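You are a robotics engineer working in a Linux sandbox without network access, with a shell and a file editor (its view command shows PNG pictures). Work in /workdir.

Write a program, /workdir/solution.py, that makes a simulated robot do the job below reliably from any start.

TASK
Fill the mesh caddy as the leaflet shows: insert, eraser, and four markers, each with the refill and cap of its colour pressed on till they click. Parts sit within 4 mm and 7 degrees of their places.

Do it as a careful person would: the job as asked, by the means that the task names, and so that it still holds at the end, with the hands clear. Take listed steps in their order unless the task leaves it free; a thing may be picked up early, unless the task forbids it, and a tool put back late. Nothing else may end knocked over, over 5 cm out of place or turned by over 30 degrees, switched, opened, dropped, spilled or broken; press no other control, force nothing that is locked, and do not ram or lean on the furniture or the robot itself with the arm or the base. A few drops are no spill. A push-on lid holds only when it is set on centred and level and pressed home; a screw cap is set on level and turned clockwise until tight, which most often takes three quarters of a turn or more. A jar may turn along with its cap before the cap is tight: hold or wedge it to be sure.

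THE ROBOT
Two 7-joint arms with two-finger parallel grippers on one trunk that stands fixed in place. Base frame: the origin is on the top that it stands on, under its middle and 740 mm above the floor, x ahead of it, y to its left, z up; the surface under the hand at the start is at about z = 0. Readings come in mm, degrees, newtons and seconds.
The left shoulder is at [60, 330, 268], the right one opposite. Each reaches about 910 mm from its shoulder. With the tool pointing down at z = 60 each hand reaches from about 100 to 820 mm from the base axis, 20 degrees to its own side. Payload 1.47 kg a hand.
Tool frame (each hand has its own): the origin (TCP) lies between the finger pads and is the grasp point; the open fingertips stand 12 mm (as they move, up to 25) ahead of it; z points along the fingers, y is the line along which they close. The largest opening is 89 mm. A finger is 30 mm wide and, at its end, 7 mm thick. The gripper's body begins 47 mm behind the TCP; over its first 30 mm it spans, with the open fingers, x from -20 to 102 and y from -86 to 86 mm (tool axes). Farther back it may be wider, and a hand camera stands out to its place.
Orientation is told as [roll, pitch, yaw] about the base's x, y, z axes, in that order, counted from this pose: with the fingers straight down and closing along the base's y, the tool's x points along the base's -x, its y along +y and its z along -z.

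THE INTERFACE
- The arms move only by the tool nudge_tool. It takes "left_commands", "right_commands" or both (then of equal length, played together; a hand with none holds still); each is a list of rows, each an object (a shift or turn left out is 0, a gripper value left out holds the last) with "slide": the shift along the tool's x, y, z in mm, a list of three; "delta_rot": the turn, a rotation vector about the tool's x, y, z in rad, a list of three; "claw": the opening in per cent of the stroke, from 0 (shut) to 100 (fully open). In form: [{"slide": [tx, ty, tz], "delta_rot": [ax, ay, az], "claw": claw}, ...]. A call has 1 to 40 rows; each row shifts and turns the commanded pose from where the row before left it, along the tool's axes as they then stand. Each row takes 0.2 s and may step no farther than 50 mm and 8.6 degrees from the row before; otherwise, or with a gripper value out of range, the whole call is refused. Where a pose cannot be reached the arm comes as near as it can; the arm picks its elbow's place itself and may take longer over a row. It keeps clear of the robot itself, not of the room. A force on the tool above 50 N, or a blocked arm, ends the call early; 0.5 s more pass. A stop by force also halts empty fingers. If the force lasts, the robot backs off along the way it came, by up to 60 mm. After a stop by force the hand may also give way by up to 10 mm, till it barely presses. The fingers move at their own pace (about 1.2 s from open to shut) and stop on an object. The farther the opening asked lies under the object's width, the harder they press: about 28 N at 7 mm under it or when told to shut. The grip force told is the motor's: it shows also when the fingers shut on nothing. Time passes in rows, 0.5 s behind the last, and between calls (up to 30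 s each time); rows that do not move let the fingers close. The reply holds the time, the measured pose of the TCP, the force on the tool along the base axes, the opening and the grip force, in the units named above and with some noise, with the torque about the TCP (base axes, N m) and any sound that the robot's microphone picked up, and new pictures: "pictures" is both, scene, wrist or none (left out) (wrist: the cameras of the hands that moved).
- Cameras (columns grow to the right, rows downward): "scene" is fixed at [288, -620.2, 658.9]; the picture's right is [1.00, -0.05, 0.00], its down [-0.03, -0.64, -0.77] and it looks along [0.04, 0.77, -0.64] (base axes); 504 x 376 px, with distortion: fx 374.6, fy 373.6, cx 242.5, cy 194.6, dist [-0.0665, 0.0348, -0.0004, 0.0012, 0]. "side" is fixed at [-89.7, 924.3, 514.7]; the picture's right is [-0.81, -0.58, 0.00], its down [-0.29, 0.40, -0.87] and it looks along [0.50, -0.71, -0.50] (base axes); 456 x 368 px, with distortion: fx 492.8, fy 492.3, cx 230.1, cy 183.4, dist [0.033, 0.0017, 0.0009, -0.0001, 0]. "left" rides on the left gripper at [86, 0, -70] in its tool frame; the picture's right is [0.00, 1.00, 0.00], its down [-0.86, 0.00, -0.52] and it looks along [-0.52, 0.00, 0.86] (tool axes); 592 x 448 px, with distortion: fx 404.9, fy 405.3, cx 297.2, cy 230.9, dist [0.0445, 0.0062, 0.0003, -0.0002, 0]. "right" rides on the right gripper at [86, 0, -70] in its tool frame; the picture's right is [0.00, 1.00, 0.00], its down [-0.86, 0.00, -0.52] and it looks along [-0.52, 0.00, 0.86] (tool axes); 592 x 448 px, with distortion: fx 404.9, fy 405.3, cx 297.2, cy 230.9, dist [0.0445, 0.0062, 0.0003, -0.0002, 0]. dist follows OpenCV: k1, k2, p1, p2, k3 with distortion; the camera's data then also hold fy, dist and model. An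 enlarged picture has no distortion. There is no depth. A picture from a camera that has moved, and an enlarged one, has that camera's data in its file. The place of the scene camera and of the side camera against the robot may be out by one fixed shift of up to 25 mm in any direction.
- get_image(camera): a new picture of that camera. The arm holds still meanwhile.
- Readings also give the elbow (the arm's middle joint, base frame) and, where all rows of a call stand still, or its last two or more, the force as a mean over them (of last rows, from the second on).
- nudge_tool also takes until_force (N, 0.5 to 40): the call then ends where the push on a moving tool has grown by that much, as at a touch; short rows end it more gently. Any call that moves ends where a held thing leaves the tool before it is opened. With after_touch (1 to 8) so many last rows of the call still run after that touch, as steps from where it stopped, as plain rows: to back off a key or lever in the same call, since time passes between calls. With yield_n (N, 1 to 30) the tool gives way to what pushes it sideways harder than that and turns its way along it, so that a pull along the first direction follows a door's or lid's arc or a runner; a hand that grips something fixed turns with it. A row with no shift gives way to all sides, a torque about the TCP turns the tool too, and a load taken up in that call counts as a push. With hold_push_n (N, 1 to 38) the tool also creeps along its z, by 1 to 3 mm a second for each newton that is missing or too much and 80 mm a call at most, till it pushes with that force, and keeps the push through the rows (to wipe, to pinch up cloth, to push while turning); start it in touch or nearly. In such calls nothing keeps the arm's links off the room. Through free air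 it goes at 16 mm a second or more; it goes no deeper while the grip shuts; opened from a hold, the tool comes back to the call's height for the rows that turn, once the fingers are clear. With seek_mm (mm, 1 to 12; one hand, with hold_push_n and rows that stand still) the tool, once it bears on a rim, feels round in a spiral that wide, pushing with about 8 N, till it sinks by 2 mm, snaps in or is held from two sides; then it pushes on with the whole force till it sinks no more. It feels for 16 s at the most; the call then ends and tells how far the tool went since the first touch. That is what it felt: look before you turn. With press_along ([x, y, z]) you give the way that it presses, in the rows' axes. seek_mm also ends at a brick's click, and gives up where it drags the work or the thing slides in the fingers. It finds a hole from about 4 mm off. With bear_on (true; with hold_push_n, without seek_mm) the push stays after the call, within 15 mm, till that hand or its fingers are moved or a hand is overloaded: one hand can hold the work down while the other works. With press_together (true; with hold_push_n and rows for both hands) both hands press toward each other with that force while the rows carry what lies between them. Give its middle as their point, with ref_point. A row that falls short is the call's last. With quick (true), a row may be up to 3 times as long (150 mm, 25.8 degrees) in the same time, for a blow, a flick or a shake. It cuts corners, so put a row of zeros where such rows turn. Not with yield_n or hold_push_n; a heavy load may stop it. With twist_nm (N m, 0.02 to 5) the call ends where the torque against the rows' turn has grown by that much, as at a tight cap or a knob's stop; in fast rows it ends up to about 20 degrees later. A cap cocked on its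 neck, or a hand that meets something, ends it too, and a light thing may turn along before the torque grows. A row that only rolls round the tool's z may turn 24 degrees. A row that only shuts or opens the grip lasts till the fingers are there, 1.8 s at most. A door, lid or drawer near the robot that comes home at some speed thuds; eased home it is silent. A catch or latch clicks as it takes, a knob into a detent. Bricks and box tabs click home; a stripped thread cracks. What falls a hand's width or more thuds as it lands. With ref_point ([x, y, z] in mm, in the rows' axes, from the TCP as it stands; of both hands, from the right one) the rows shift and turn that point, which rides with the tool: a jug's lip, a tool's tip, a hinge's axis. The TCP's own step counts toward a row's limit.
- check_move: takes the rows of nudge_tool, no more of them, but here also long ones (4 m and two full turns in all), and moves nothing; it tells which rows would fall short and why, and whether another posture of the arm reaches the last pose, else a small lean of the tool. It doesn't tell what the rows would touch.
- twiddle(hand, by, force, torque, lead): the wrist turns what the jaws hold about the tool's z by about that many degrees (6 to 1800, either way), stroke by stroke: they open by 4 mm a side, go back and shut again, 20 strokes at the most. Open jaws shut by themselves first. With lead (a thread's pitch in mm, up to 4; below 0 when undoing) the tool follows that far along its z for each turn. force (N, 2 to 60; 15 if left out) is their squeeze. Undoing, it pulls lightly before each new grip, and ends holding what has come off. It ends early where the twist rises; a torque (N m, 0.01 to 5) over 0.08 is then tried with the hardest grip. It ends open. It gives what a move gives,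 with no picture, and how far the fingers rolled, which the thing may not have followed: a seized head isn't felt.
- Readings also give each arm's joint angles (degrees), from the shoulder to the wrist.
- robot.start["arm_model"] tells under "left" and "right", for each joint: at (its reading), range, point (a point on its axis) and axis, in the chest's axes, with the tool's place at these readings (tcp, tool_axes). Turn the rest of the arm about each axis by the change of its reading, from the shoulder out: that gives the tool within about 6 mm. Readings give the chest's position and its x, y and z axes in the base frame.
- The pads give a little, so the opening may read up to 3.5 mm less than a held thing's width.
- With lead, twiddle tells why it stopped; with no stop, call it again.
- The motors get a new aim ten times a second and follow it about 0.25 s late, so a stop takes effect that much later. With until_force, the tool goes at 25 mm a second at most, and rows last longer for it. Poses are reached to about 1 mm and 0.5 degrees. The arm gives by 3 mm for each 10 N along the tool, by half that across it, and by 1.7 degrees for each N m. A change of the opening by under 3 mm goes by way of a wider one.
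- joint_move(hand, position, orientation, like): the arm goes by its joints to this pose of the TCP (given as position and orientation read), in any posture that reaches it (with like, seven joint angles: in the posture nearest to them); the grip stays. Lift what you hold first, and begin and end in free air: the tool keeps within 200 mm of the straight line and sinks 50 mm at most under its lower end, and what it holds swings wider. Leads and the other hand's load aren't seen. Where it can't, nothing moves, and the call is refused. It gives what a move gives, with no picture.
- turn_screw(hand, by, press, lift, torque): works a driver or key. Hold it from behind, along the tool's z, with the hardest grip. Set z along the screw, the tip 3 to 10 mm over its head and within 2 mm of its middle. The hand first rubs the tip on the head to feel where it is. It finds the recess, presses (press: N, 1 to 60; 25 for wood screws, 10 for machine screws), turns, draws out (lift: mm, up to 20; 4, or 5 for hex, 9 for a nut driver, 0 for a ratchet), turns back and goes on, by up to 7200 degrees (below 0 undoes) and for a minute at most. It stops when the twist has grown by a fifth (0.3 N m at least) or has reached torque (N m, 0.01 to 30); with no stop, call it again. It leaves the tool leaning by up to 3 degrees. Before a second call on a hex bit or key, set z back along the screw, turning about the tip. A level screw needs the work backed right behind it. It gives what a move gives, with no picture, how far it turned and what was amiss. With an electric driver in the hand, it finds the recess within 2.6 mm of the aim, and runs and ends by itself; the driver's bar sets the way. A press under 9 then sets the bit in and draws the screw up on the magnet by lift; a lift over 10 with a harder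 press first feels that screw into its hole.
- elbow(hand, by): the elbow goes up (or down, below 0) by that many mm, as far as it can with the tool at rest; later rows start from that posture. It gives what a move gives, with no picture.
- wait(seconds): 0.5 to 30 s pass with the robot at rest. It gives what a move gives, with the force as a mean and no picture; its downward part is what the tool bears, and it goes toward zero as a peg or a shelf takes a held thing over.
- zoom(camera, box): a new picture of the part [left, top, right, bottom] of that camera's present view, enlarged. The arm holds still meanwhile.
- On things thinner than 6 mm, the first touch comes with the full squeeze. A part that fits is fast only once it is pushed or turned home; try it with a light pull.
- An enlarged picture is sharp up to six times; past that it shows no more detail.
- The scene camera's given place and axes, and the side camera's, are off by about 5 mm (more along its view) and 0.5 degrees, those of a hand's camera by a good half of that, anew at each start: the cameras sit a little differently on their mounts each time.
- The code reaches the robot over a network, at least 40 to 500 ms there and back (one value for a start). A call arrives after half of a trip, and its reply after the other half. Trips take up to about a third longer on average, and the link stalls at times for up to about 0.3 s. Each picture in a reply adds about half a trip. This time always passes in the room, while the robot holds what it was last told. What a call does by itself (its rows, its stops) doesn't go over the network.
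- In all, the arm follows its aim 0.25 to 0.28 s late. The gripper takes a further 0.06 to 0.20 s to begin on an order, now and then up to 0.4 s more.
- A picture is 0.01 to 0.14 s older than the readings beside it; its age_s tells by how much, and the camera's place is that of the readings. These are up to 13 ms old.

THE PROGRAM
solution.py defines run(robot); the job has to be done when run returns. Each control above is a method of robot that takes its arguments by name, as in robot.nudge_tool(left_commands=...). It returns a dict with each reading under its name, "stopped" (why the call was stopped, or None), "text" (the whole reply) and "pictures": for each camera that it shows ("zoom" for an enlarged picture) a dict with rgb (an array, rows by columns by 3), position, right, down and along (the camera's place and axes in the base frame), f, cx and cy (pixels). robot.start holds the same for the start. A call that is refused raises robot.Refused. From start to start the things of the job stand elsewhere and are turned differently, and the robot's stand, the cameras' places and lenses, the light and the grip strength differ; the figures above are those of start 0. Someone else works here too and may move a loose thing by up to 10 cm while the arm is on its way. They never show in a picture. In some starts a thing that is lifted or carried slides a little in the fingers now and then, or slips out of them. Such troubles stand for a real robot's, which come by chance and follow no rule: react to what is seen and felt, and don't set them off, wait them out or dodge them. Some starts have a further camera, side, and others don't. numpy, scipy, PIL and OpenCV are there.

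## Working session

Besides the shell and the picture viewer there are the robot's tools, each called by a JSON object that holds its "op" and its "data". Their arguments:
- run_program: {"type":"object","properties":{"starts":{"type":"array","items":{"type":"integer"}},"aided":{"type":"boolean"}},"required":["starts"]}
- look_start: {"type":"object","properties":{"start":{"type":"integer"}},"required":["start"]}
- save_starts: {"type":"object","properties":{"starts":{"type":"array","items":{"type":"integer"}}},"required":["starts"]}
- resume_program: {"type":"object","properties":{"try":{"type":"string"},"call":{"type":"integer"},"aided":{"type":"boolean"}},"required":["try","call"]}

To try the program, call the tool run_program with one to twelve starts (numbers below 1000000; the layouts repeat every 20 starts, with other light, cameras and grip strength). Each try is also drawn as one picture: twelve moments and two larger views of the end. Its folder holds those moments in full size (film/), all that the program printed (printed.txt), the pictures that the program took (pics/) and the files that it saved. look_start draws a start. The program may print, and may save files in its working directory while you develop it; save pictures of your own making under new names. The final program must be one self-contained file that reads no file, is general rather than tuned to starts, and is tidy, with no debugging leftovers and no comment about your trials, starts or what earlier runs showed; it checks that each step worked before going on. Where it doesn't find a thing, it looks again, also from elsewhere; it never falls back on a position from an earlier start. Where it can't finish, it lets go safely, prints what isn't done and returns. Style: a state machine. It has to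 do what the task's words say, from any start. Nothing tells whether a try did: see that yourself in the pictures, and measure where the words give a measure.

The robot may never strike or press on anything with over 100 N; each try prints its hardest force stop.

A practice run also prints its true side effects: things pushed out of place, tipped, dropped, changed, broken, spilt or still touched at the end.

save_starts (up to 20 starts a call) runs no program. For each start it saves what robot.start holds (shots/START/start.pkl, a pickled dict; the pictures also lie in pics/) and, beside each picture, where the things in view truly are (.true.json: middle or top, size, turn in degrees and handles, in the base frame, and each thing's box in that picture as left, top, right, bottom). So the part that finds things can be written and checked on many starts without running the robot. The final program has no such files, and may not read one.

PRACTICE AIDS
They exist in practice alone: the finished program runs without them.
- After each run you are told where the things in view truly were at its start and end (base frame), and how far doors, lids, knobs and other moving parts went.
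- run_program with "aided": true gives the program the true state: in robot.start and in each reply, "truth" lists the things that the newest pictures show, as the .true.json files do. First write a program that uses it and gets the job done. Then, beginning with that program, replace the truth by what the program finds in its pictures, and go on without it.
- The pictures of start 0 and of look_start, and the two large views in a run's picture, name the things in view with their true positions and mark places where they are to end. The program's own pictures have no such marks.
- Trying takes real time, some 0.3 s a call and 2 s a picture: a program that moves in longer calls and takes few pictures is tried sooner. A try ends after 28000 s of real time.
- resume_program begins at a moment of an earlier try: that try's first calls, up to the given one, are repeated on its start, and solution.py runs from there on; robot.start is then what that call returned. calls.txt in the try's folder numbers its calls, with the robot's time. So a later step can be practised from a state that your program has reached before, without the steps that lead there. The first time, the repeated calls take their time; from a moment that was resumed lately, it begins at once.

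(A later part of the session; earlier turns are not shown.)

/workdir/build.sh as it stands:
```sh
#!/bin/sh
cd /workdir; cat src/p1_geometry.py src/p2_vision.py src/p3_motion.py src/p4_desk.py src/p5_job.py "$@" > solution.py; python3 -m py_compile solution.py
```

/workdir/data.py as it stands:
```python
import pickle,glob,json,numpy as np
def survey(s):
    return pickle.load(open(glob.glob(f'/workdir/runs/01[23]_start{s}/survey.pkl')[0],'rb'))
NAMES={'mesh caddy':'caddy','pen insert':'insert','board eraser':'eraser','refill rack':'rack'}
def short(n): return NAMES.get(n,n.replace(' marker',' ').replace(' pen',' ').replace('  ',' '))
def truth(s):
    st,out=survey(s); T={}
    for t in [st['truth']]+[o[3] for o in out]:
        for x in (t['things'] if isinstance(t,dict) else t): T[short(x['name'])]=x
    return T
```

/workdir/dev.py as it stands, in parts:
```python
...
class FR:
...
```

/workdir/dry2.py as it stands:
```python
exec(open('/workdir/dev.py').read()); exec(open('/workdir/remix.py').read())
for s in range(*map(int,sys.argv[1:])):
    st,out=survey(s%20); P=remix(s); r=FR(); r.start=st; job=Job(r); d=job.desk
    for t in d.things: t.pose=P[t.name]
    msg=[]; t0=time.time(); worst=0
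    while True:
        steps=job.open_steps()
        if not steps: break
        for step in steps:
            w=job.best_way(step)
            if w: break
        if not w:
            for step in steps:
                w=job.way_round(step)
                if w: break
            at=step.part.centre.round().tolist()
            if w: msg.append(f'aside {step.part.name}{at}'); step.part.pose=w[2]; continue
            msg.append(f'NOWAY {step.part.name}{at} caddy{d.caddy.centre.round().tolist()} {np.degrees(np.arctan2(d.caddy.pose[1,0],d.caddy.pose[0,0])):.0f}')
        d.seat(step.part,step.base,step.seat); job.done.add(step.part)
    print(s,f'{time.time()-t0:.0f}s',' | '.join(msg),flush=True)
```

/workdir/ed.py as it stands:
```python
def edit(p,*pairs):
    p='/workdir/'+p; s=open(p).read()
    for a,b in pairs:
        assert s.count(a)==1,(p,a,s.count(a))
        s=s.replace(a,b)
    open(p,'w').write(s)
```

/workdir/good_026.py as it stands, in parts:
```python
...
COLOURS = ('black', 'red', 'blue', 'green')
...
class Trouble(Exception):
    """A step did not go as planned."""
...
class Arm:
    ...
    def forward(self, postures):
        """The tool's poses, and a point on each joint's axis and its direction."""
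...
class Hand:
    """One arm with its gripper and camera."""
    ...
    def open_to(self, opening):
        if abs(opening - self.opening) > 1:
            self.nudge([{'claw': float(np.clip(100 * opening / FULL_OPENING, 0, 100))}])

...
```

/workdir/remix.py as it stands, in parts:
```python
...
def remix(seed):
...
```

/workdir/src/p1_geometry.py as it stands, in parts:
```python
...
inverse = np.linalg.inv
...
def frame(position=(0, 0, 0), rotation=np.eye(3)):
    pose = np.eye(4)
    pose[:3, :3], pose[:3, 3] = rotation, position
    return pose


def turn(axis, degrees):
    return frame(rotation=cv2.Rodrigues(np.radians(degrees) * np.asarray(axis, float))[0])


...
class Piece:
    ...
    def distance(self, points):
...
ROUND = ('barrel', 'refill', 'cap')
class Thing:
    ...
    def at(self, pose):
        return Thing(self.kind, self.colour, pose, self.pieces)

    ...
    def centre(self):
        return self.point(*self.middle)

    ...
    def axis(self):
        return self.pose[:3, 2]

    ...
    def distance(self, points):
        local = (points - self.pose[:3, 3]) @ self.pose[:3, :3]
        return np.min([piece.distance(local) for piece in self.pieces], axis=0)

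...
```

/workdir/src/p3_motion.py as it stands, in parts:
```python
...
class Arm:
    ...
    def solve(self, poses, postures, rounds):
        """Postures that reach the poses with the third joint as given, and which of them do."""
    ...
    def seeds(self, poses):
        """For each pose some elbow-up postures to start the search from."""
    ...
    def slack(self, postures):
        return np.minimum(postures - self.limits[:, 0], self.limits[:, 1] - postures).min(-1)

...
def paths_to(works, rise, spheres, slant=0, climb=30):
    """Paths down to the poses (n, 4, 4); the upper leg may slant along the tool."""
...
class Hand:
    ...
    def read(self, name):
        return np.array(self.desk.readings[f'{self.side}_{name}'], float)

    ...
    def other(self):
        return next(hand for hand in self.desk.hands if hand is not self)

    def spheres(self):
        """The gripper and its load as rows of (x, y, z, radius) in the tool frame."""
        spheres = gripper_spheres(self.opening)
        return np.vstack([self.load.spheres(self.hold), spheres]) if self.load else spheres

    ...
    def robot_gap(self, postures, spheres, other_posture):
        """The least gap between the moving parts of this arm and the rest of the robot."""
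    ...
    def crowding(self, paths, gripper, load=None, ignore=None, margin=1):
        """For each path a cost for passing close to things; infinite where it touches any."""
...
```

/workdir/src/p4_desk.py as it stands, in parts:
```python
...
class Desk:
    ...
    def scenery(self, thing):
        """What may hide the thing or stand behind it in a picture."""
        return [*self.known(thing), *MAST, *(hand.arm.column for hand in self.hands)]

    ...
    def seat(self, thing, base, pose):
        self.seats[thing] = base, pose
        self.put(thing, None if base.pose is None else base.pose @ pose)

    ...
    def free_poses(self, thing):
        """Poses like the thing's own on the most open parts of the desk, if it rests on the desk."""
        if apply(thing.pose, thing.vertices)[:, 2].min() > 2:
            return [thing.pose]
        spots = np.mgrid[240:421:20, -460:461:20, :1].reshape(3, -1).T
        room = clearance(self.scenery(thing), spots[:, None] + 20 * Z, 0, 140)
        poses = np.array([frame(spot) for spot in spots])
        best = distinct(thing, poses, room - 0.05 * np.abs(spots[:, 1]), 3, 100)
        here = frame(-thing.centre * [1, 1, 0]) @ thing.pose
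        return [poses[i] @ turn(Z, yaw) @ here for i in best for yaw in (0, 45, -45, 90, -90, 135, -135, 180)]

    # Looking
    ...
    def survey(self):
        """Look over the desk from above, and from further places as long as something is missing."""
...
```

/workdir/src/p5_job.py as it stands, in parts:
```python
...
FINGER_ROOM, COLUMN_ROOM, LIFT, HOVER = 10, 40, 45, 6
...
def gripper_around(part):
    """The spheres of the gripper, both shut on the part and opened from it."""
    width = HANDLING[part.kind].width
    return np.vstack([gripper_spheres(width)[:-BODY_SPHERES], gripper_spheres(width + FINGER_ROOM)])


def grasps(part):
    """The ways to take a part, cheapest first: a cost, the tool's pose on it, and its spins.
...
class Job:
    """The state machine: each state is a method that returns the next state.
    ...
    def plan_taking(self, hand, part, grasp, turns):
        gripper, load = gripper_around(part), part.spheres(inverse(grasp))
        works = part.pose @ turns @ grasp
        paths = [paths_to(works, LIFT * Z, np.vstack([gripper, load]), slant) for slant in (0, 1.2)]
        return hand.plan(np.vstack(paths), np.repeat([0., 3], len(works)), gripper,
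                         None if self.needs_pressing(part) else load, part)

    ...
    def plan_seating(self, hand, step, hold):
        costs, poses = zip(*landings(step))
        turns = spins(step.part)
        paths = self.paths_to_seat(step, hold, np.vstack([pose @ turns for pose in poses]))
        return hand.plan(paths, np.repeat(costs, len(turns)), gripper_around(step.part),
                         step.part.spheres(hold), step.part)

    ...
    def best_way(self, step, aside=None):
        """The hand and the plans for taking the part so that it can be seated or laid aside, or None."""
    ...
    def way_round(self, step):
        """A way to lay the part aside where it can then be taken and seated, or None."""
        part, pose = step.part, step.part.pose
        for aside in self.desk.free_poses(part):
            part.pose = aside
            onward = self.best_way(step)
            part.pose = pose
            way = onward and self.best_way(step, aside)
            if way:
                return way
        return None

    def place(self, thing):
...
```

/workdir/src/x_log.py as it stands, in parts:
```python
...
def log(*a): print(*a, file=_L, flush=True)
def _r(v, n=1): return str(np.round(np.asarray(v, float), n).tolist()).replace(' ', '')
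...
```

View /workdir/v/a.png

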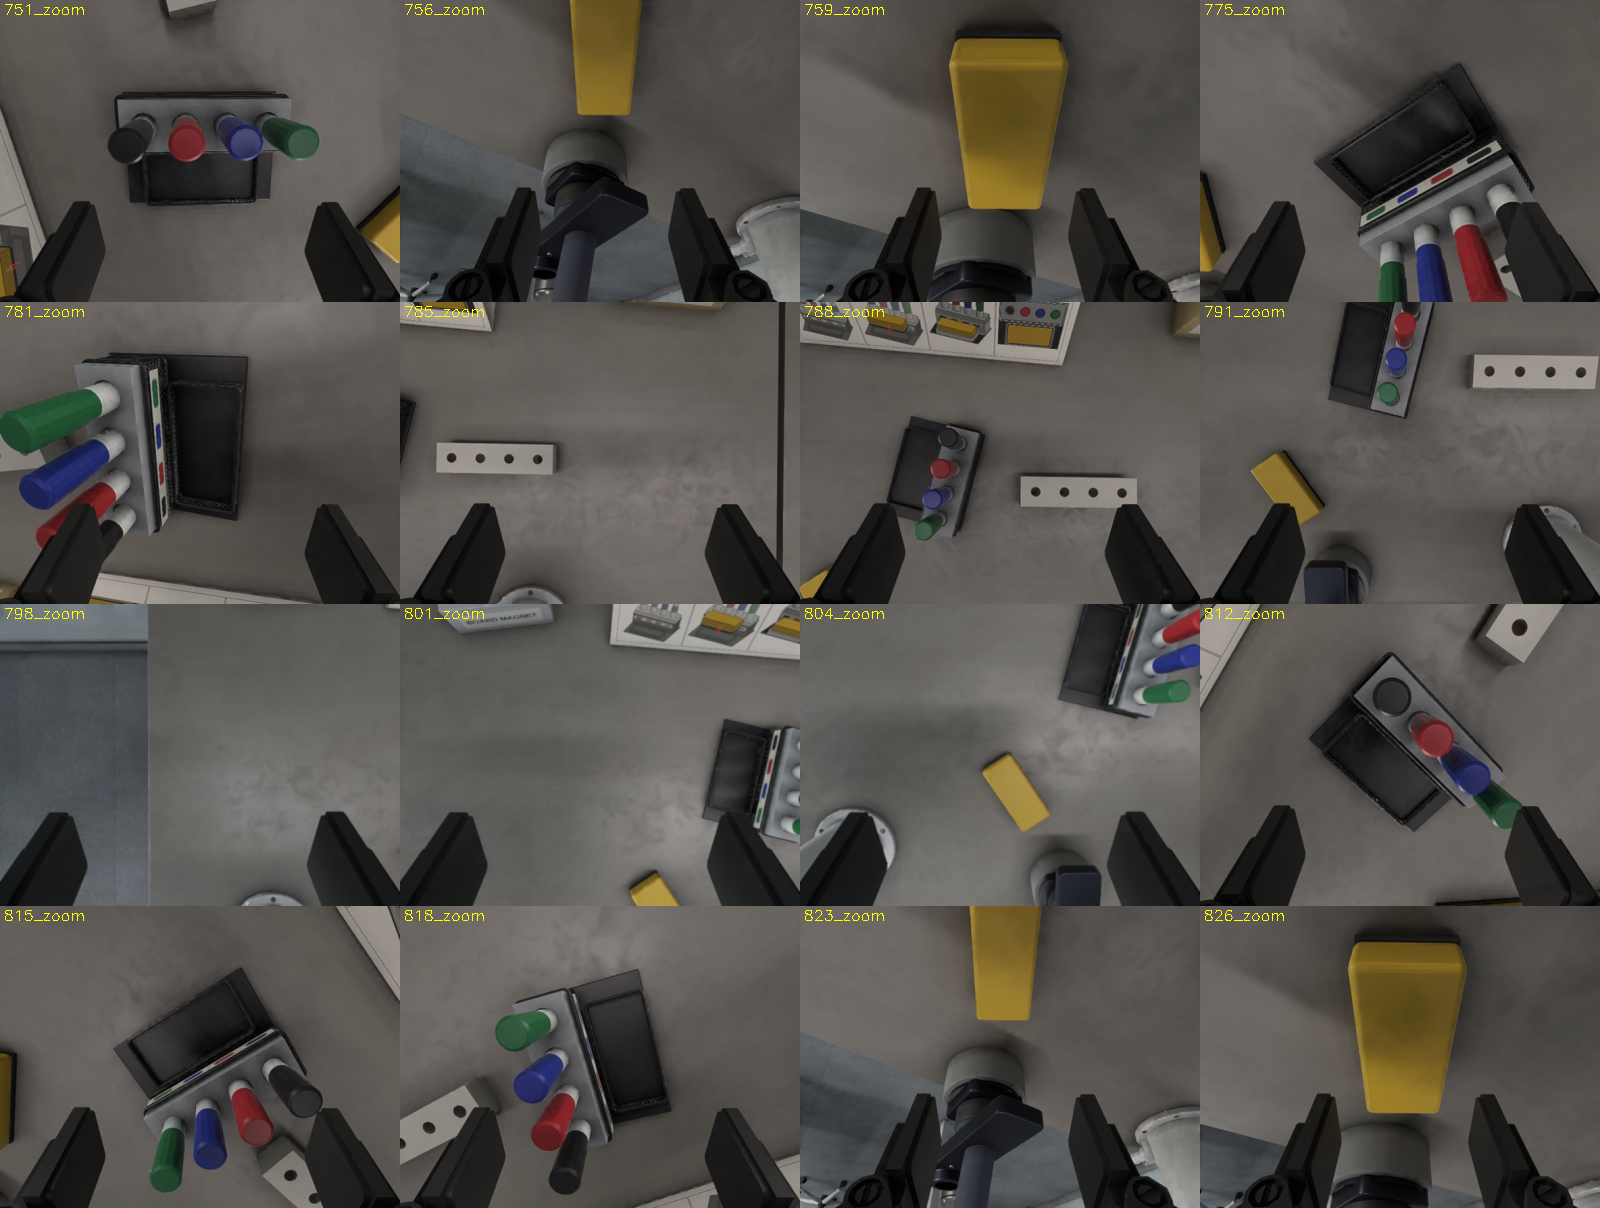

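```bash
cd /workdir && cat > t17.py <<'E'
exec(open('/workdir/dev.py').read()); exec(open('/workdir/remix.py').read())
for s in map(int,sys.argv[1:]):
    st,out=survey(s%20); P=remix(s); r=FR(); r.start=st; job=Job(r); d=job.desk
    for t in d.things: t.pose=P[t.name]
    part=[c for c in d.caps if not c.upright][0]
    for stage in job.stages[:4]:
        for step in stage:
            if step.part is not part: d.seat(step.part,step.base,step.seat)
    print(s,part.name,part.centre.round(),part.axis.round(2),[(t.name,round(float(t.distance(part.centre)))) for t in d.scenery(part) if t.distance(part.centre)<110])
    for h in d.hands:
        for cost,grasp,turns in grasps(part):
            gripper, load = gripper_around(part), part.spheres(inverse(grasp)); works = part.pose @ turns @ grasp
            paths = np.vstack([paths_to(works, LIFT * Z, np.vstack([gripper, load]), slant) for slant in (0, 1.2)])
            po,n=h.arm.seeds(paths[:1,-1]); q,ok=h.arm.solve(np.repeat(paths[:1,-1],n,0),po,22); ok&=h.arm.slack(q)>5
            print(' ',h.side,works[0,:3,2].round(1),h.crowding(paths,gripper,load,part).round(),'ik',ok.sum(),h.robot_gap(q[ok],gripper,h.other.arm.rest).round() if ok.any() else '',len(job.plan_taking(h,part,grasp,turns)))
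E
python3 t17.py 120 163; cat /tmp/d0.txt /tmp/d1.txt | awk 'NF>2'; cat /tmp/d0.txt /tmp/d1.txt | wc -l
```

```text
120 red cap [ 56. -77.  11.] [-0.14 -0.99  0.  ] [('mast', 45)]
  left [ 0.1  0.8 -0.6] [1. 1.] ik 6 [-65. -65. -65. -68. -68. -68.] 0
  left [ 0.1  0.6 -0.8] [1. 1.] ik 6 [-64. -64. -64. -64. -64. -64.] 0
  left [ 0.1  0.9 -0.5] [1. 1.] ik 6 [-78. -78. -78. -86. -86. -86.] 0
  left [ 0.1  0.5 -0.9] [1. 1.] ik 8 [-36. -36. -36. -86. -36. -36. -36. -69.] 0
  left [ 0.   0.3 -1. ] [inf inf] ik 5 [ -7.  -7.  -7. -49. -38.] 0
  left [ 0.  0. -1.] [inf inf] ik 5 [-32. -32. -32. -32. -32.] 0
  left [ 0.  0. -1.] [inf inf] ik 11 [-3. -3. -3. -3. -3. -3. -3. -3. -3. -3. -3.] 0
  left [ 0.   0.3 -1. ] [1. 1.] ik 11 [ 17.  17.  17.  17.  17.  17. -48.  17.  17.  17. -38.] 0
  right [ 0.1  0.8 -0.6] [1. 1.] ik 0  0
  right [ 0.1  0.6 -0.8] [1. 1.] ik 0  0
  right [ 0.1  0.9 -0.5] [1. 1.] ik 0  0
  right [ 0.1  0.5 -0.9] [1. 1.] ik 2 [12. 12.] 0
  right [ 0.   0.3 -1. ] [inf inf] ik 4 [-7. -7. -7. -7.] 0
  right [ 0.  0. -1.] [inf inf] ik 11 [-32. -32. -32. -32. -32. -32. -32. -32. -32. -32. -32.] 0
  right [ 0.  0. -1.] [inf inf] ik 5 [-3. -3. -3. -3. -3.] 0
  right [ 0.   0.3 -1. ] [1. 1.] ik 4 [17. 17. 17. 17.] 2
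163 red cap [ 183. -319.   11.] [-0.61 -0.79  0.  ] [('rack', 89), ('column', 57)]
  left [ 0.5  0.6 -0.6] [0. 0.] ik 0  0
  left [ 0.4  0.5 -0.8] [0. 0.] ik 0  0
  left [ 0.5  0.7 -0.5] [0. 0.] ik 0  0
  left [ 0.3  0.4 -0.9] [0. 0.] ik 0  0
  left [ 0.2  0.2 -1. ] [0. 0.] ik 9 [ -84.  -84.  -84. -100. -100. -100.  -72.  -72.  -72.] 0
  left [-0. -0. -1.] [0. 0.] ik 9 [-32. -32. -32. -48. -48. -48. -32. -32. -32.] 0
  left [-0. -0. -1.] [0. 0.] ik 9 [-32. -32. -32. -48. -48. -48. -32. -32. -32.] 0
  left [ 0.2  0.2 -1. ] [0. 0.] ik 9 [ -84.  -84.  -84. -100. -100. -100.  -72.  -72.  -72.] 0
  right [ 0.5  0.6 -0.6] [0. 0.] ik 2 [-14. -14.] 0
  right [ 0.4  0.5 -0.8] [0. 0.] ik 3 [-12. -12. -12.] 0
  right [ 0.5  0.7 -0.5] [0. 0.] ik 2 [-17. -17.] 0
  right [ 0.3  0.4 -0.9] [0. 0.] ik 1 [-11.] 0
  right [ 0.2  0.2 -1. ] [0. 0.] ik 1 [-4.] 0
  right [-0. -0. -1.] [0. 0.] ik 2 [31. 31.] 2
  right [-0. -0. -1.] [0. 0.] ik 2 [14. 14.] 2
  right [ 0.2  0.2 -1. ] [0. 0.] ik 1 [-4.] 0
120 85s NOWAY red cap[56.0, -77.0, 11.0] caddy[354.0, 25.0, 22.0] 173
142 71s aside black barrel[419.0, 246.0, 10.0]
147 64s aside blue barrel[412.0, 155.0, 10.0]
159 53s aside red cap[176.0, -286.0, 11.0]
163 73s NOWAY red cap[183.0, -319.0, 11.0] caddy[149.0, -86.0, 22.0] 3
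74
```

```bash
cd /workdir && cat > t18.py <<'E'
exec(open('/workdir/dev.py').read()); exec(open('/workdir/remix.py').read())
for s in map(int,sys.argv[1:]):
    st,out=survey(s%20); P=remix(s); r=FR(); r.start=st; job=Job(r); d=job.desk
    for t in d.things: t.pose=P[t.name]
    part=[c for c in d.caps if not c.upright][0]
    for stage in job.stages[:4]:
        for step in stage:
            if step.part is not part: d.seat(step.part,step.base,step.seat)
    step=job.steps[part]; pose=part.pose
    for h in d.hands: print(h.side,[len(job.plan_seating(h,step,inverse(g))) for c,g,t in grasps(part)])
    for aside in d.free_poses(part)[::2]:
        part.pose=aside; on=job.best_way(step); part.pose=pose
        print(s,part.at(aside).centre.round(),aside[:3,2].round(1),bool(on),bool(job.best_way(step,aside)))
E
python3 t18.py 120 163
```

```text
left [0, 0, 0, 0, 0, 0, 0, 0]
right [0, 0, 0, 0, 0, 0, 0, 0]
120 [ 240. -180.   11.] [-0.1 -1.   0. ] False True
120 [ 240. -180.   11.] [-0.8 -0.6  0. ] False True
120 [ 240. -180.   11.] [-1.   0.1  0. ] False True
120 [ 240. -180.   11.] [-0.6  0.8  0. ] False True
120 [260. 240.  11.] [-0.1 -1.   0. ] False True
120 [260. 240.  11.] [-0.8 -0.6  0. ] False True
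120 [260. 240.  11.] [-1.   0.1  0. ] False False
120 [260. 240.  11.] [-0.6  0.8  0. ] False True
120 [280. 340.  11.] [-0.1 -1.   0. ] False True
120 [280. 340.  11.] [-0.8 -0.6  0. ] False True
120 [280. 340.  11.] [-1.   0.1  0. ] False False
120 [280. 340.  11.] [-0.6  0.8  0. ] False False
left [0, 0, 0, 0, 0, 0, 0, 0]
right [0, 0, 0, 0, 0, 0, 0, 0]
163 [380.   0.  11.] [-0.6 -0.8  0. ] False True
163 [380.   0.  11.] [-1.  -0.1  0. ] False True
163 [380.   0.  11.] [-0.8  0.6  0. ] False True
163 [380.   0.  11.] [-0.1  1.   0. ] False True
163 [340. 100.  11.] [-0.6 -0.8  0. ] False True
163 [340. 100.  11.] [-1.  -0.1  0. ] False True
163 [340. 100.  11.] [-0.8  0.6  0. ] False True
163 [340. 100.  11.] [-0.1  1.   0. ] False True
163 [240. 120.  11.] [-0.6 -0.8  0. ] False True
163 [240. 120.  11.] [-1.  -0.1  0. ] False True
163 [240. 120.  11.] [-0.8  0.6  0. ] False True
163 [240. 120.  11.] [-0.1  1.   0. ] False True
```

```bash
cd /workdir && python3 - <<'E'
from ed import edit
edit('src/p5_job.py',('''        """A way to lay the part aside where it can then be taken and seated, or None."""
        part, pose = step.part, step.part.pose
        for aside in self.desk.free_poses(part):
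            part.pose = aside
            onward = self.best_way(step)
            part.pose = pose
''','''        """A way to lay the part aside where it can then be taken and seated, or None.

        A lying cap is stood up; if there is no room for that, it is first laid where there is.
        """
        part, pose = step.part, step.part.pose
        stands = self.desk.free_poses(part.at(frame())) if part.kind == 'cap' and not part.upright else []
        for aside in stands + self.desk.free_poses(part):
            part.pose = aside
            onward = self.best_way(step) or any(self.best_way(step, stand) for stand in stands[:1])
            part.pose = pose
'''))
edit('src/p4_desk.py',('''        return [poses[i] @ turn(Z, yaw) @ here for i in best for yaw in (0, 45, -45, 90, -90, 135, -135, 180)]
''','''        yaws = (0,) if thing.kind in ROUND and thing.upright else (0, 45, -45, 90, -90, 135, -135, 180)
        return [poses[i] @ turn(Z, yaw) @ here for i in best for yaw in yaws]
'''))
E
pkill -f dry2.py; cat /tmp/d0.txt /tmp/d1.txt | wc -l; export OMP_NUM_THREADS=1; (timeout 500 python3 dry2.py 120 121 & timeout 500 python3 dry2.py 163 164; wait); grep -A14 "#617" runs/025_start30/log.txt | cut -c1-170
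```

```text
79
120 33s aside red cap[56.0, -77.0, 11.0]
163 70s aside red cap[183.0, -319.0, 11.0] | aside red cap[380.0, 0.0, 11.0]
#617 t=1135.9 r=1129 lift black cap right w=22.3 F=[-0.6,-0.6,-0.8] lean=-30
    #619 nudge_tool t=1140.5 stopped=stopped in row 6 (right hand): the held thing left the tool; the commanded pose is now the measured one heard=None
  TROUBLE the right hand was held up
#619 t=1140.5 r=1134 recover black cap right w=0.2 F=[0.3,0.1,-1.2]
#619 t=1140.5 r=1134 choose black cap right w=0.2 F=[0.3,0.1,-1.2]
#619 t=1140.5 r=1134 revisit black cap right w=0.2 F=[0.3,0.1,-1.2]
    v97 refine black cap [0.22,0.58] [367.1,-82.3,111.8] ERR[174.1,280.7,100.8] tilt 0.0/90
  TROUBLE the black cap is not in the black barrel
#626 t=1153.4 r=1146 recover black cap right w=88.6 F=[0.5,-0.4,-0.3]
#626 t=1153.4 r=1146 survey black cap right w=88.6 F=[0.5,-0.4,-0.3]
    search 6 unknown []
#648 t=1194.5 r=1180 choose black cap right w=88.6 F=[-0.1,-0.4,-0.7]
#648 t=1194.5 r=1180 examine black cap right w=88.6 F=[-0.1,-0.4,-0.7]
    REFUSED joint_move it found no way there; nothing moved [187.0,-397.0,180.0] [-68.0,-24.0,0.0,156.0,-159.0,-63.0,102.0]
#671 t=1239.2 r=1213 choose black cap right w=88.6 F=[0.1,1.0,0.3]
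```

```bash
cd /workdir && cat > src/x_drop.py <<'E'


# ---- dev drop injection (never in the final file)
_DROPS = {}; _DROP_KINDS = ('barrel', 'refill', 'cap')
_swing = Hand.swing
def _drop_swing(s, pose, posture):
    if not _DROPS:
        g = _DROPS['rng'] = np.random.default_rng(int(s.desk.robot.start['pictures']['scene']['rgb'].sum()) % 100003)
        for k in _DROP_KINDS: _DROPS[f'{COLOURS[g.integers(4)]} {k}'] = 1
        _DROPS['eraser'] = 1
        if g.random() < 0.5: _DROPS['insert'] = 1
    if s.load and _DROPS.pop(s.load.name, None):
        f = max(_DROPS['rng'].uniform(-0.5, 0.8), 0); mid = s.posture + f * (posture - s.posture)
        if f > 0.05:
            with suppress(s.desk.robot.Refused): _swing(s, s.arm.forward(mid[None])[0][0], mid)
        log(f'    DROP {s.load.name} f={f:.2f} at {_r(s.load.at(s.pose @ s.hold).centre, 0)}')
        s.open_to(s.opening + 8); s.open_to(0)
        raise Trouble('injected drop')
    _swing(s, pose, posture)
Hand.swing = _drop_swing
E
OMP_NUM_THREADS=1 python3 mock.py 4 carry:red-cap:drop carry:blue-refill:drop > /tmp/m1.txt 2>&1; cat /tmp/m1.txt; ./build.sh src/x_snap.py src/x_log.py src/x_drop.py
```

```text
   survey  0s
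   measure insert 14s
 EVENT ['carry', 'blue refill', 'drop'] blue refill
Setback: the blue refill is not in the fingers.
   revisit blue refill 45s
Setback: the blue refill is not in the blue barrel.
   survey blue refill 46s
Setback: the blue refill is not home in the blue barrel.
 EVENT ['carry', 'red cap', 'drop'] red cap
Setback: the red cap is not in the fingers.
   revisit red cap 83s
Setback: the red cap is not in the red barrel.
   survey red cap 84s
   measure eraser 98s
The caddy is filled.
['4', 'carry:red-cap:drop', 'carry:blue-refill:drop'] 105s 570 calls; not seated: []
```

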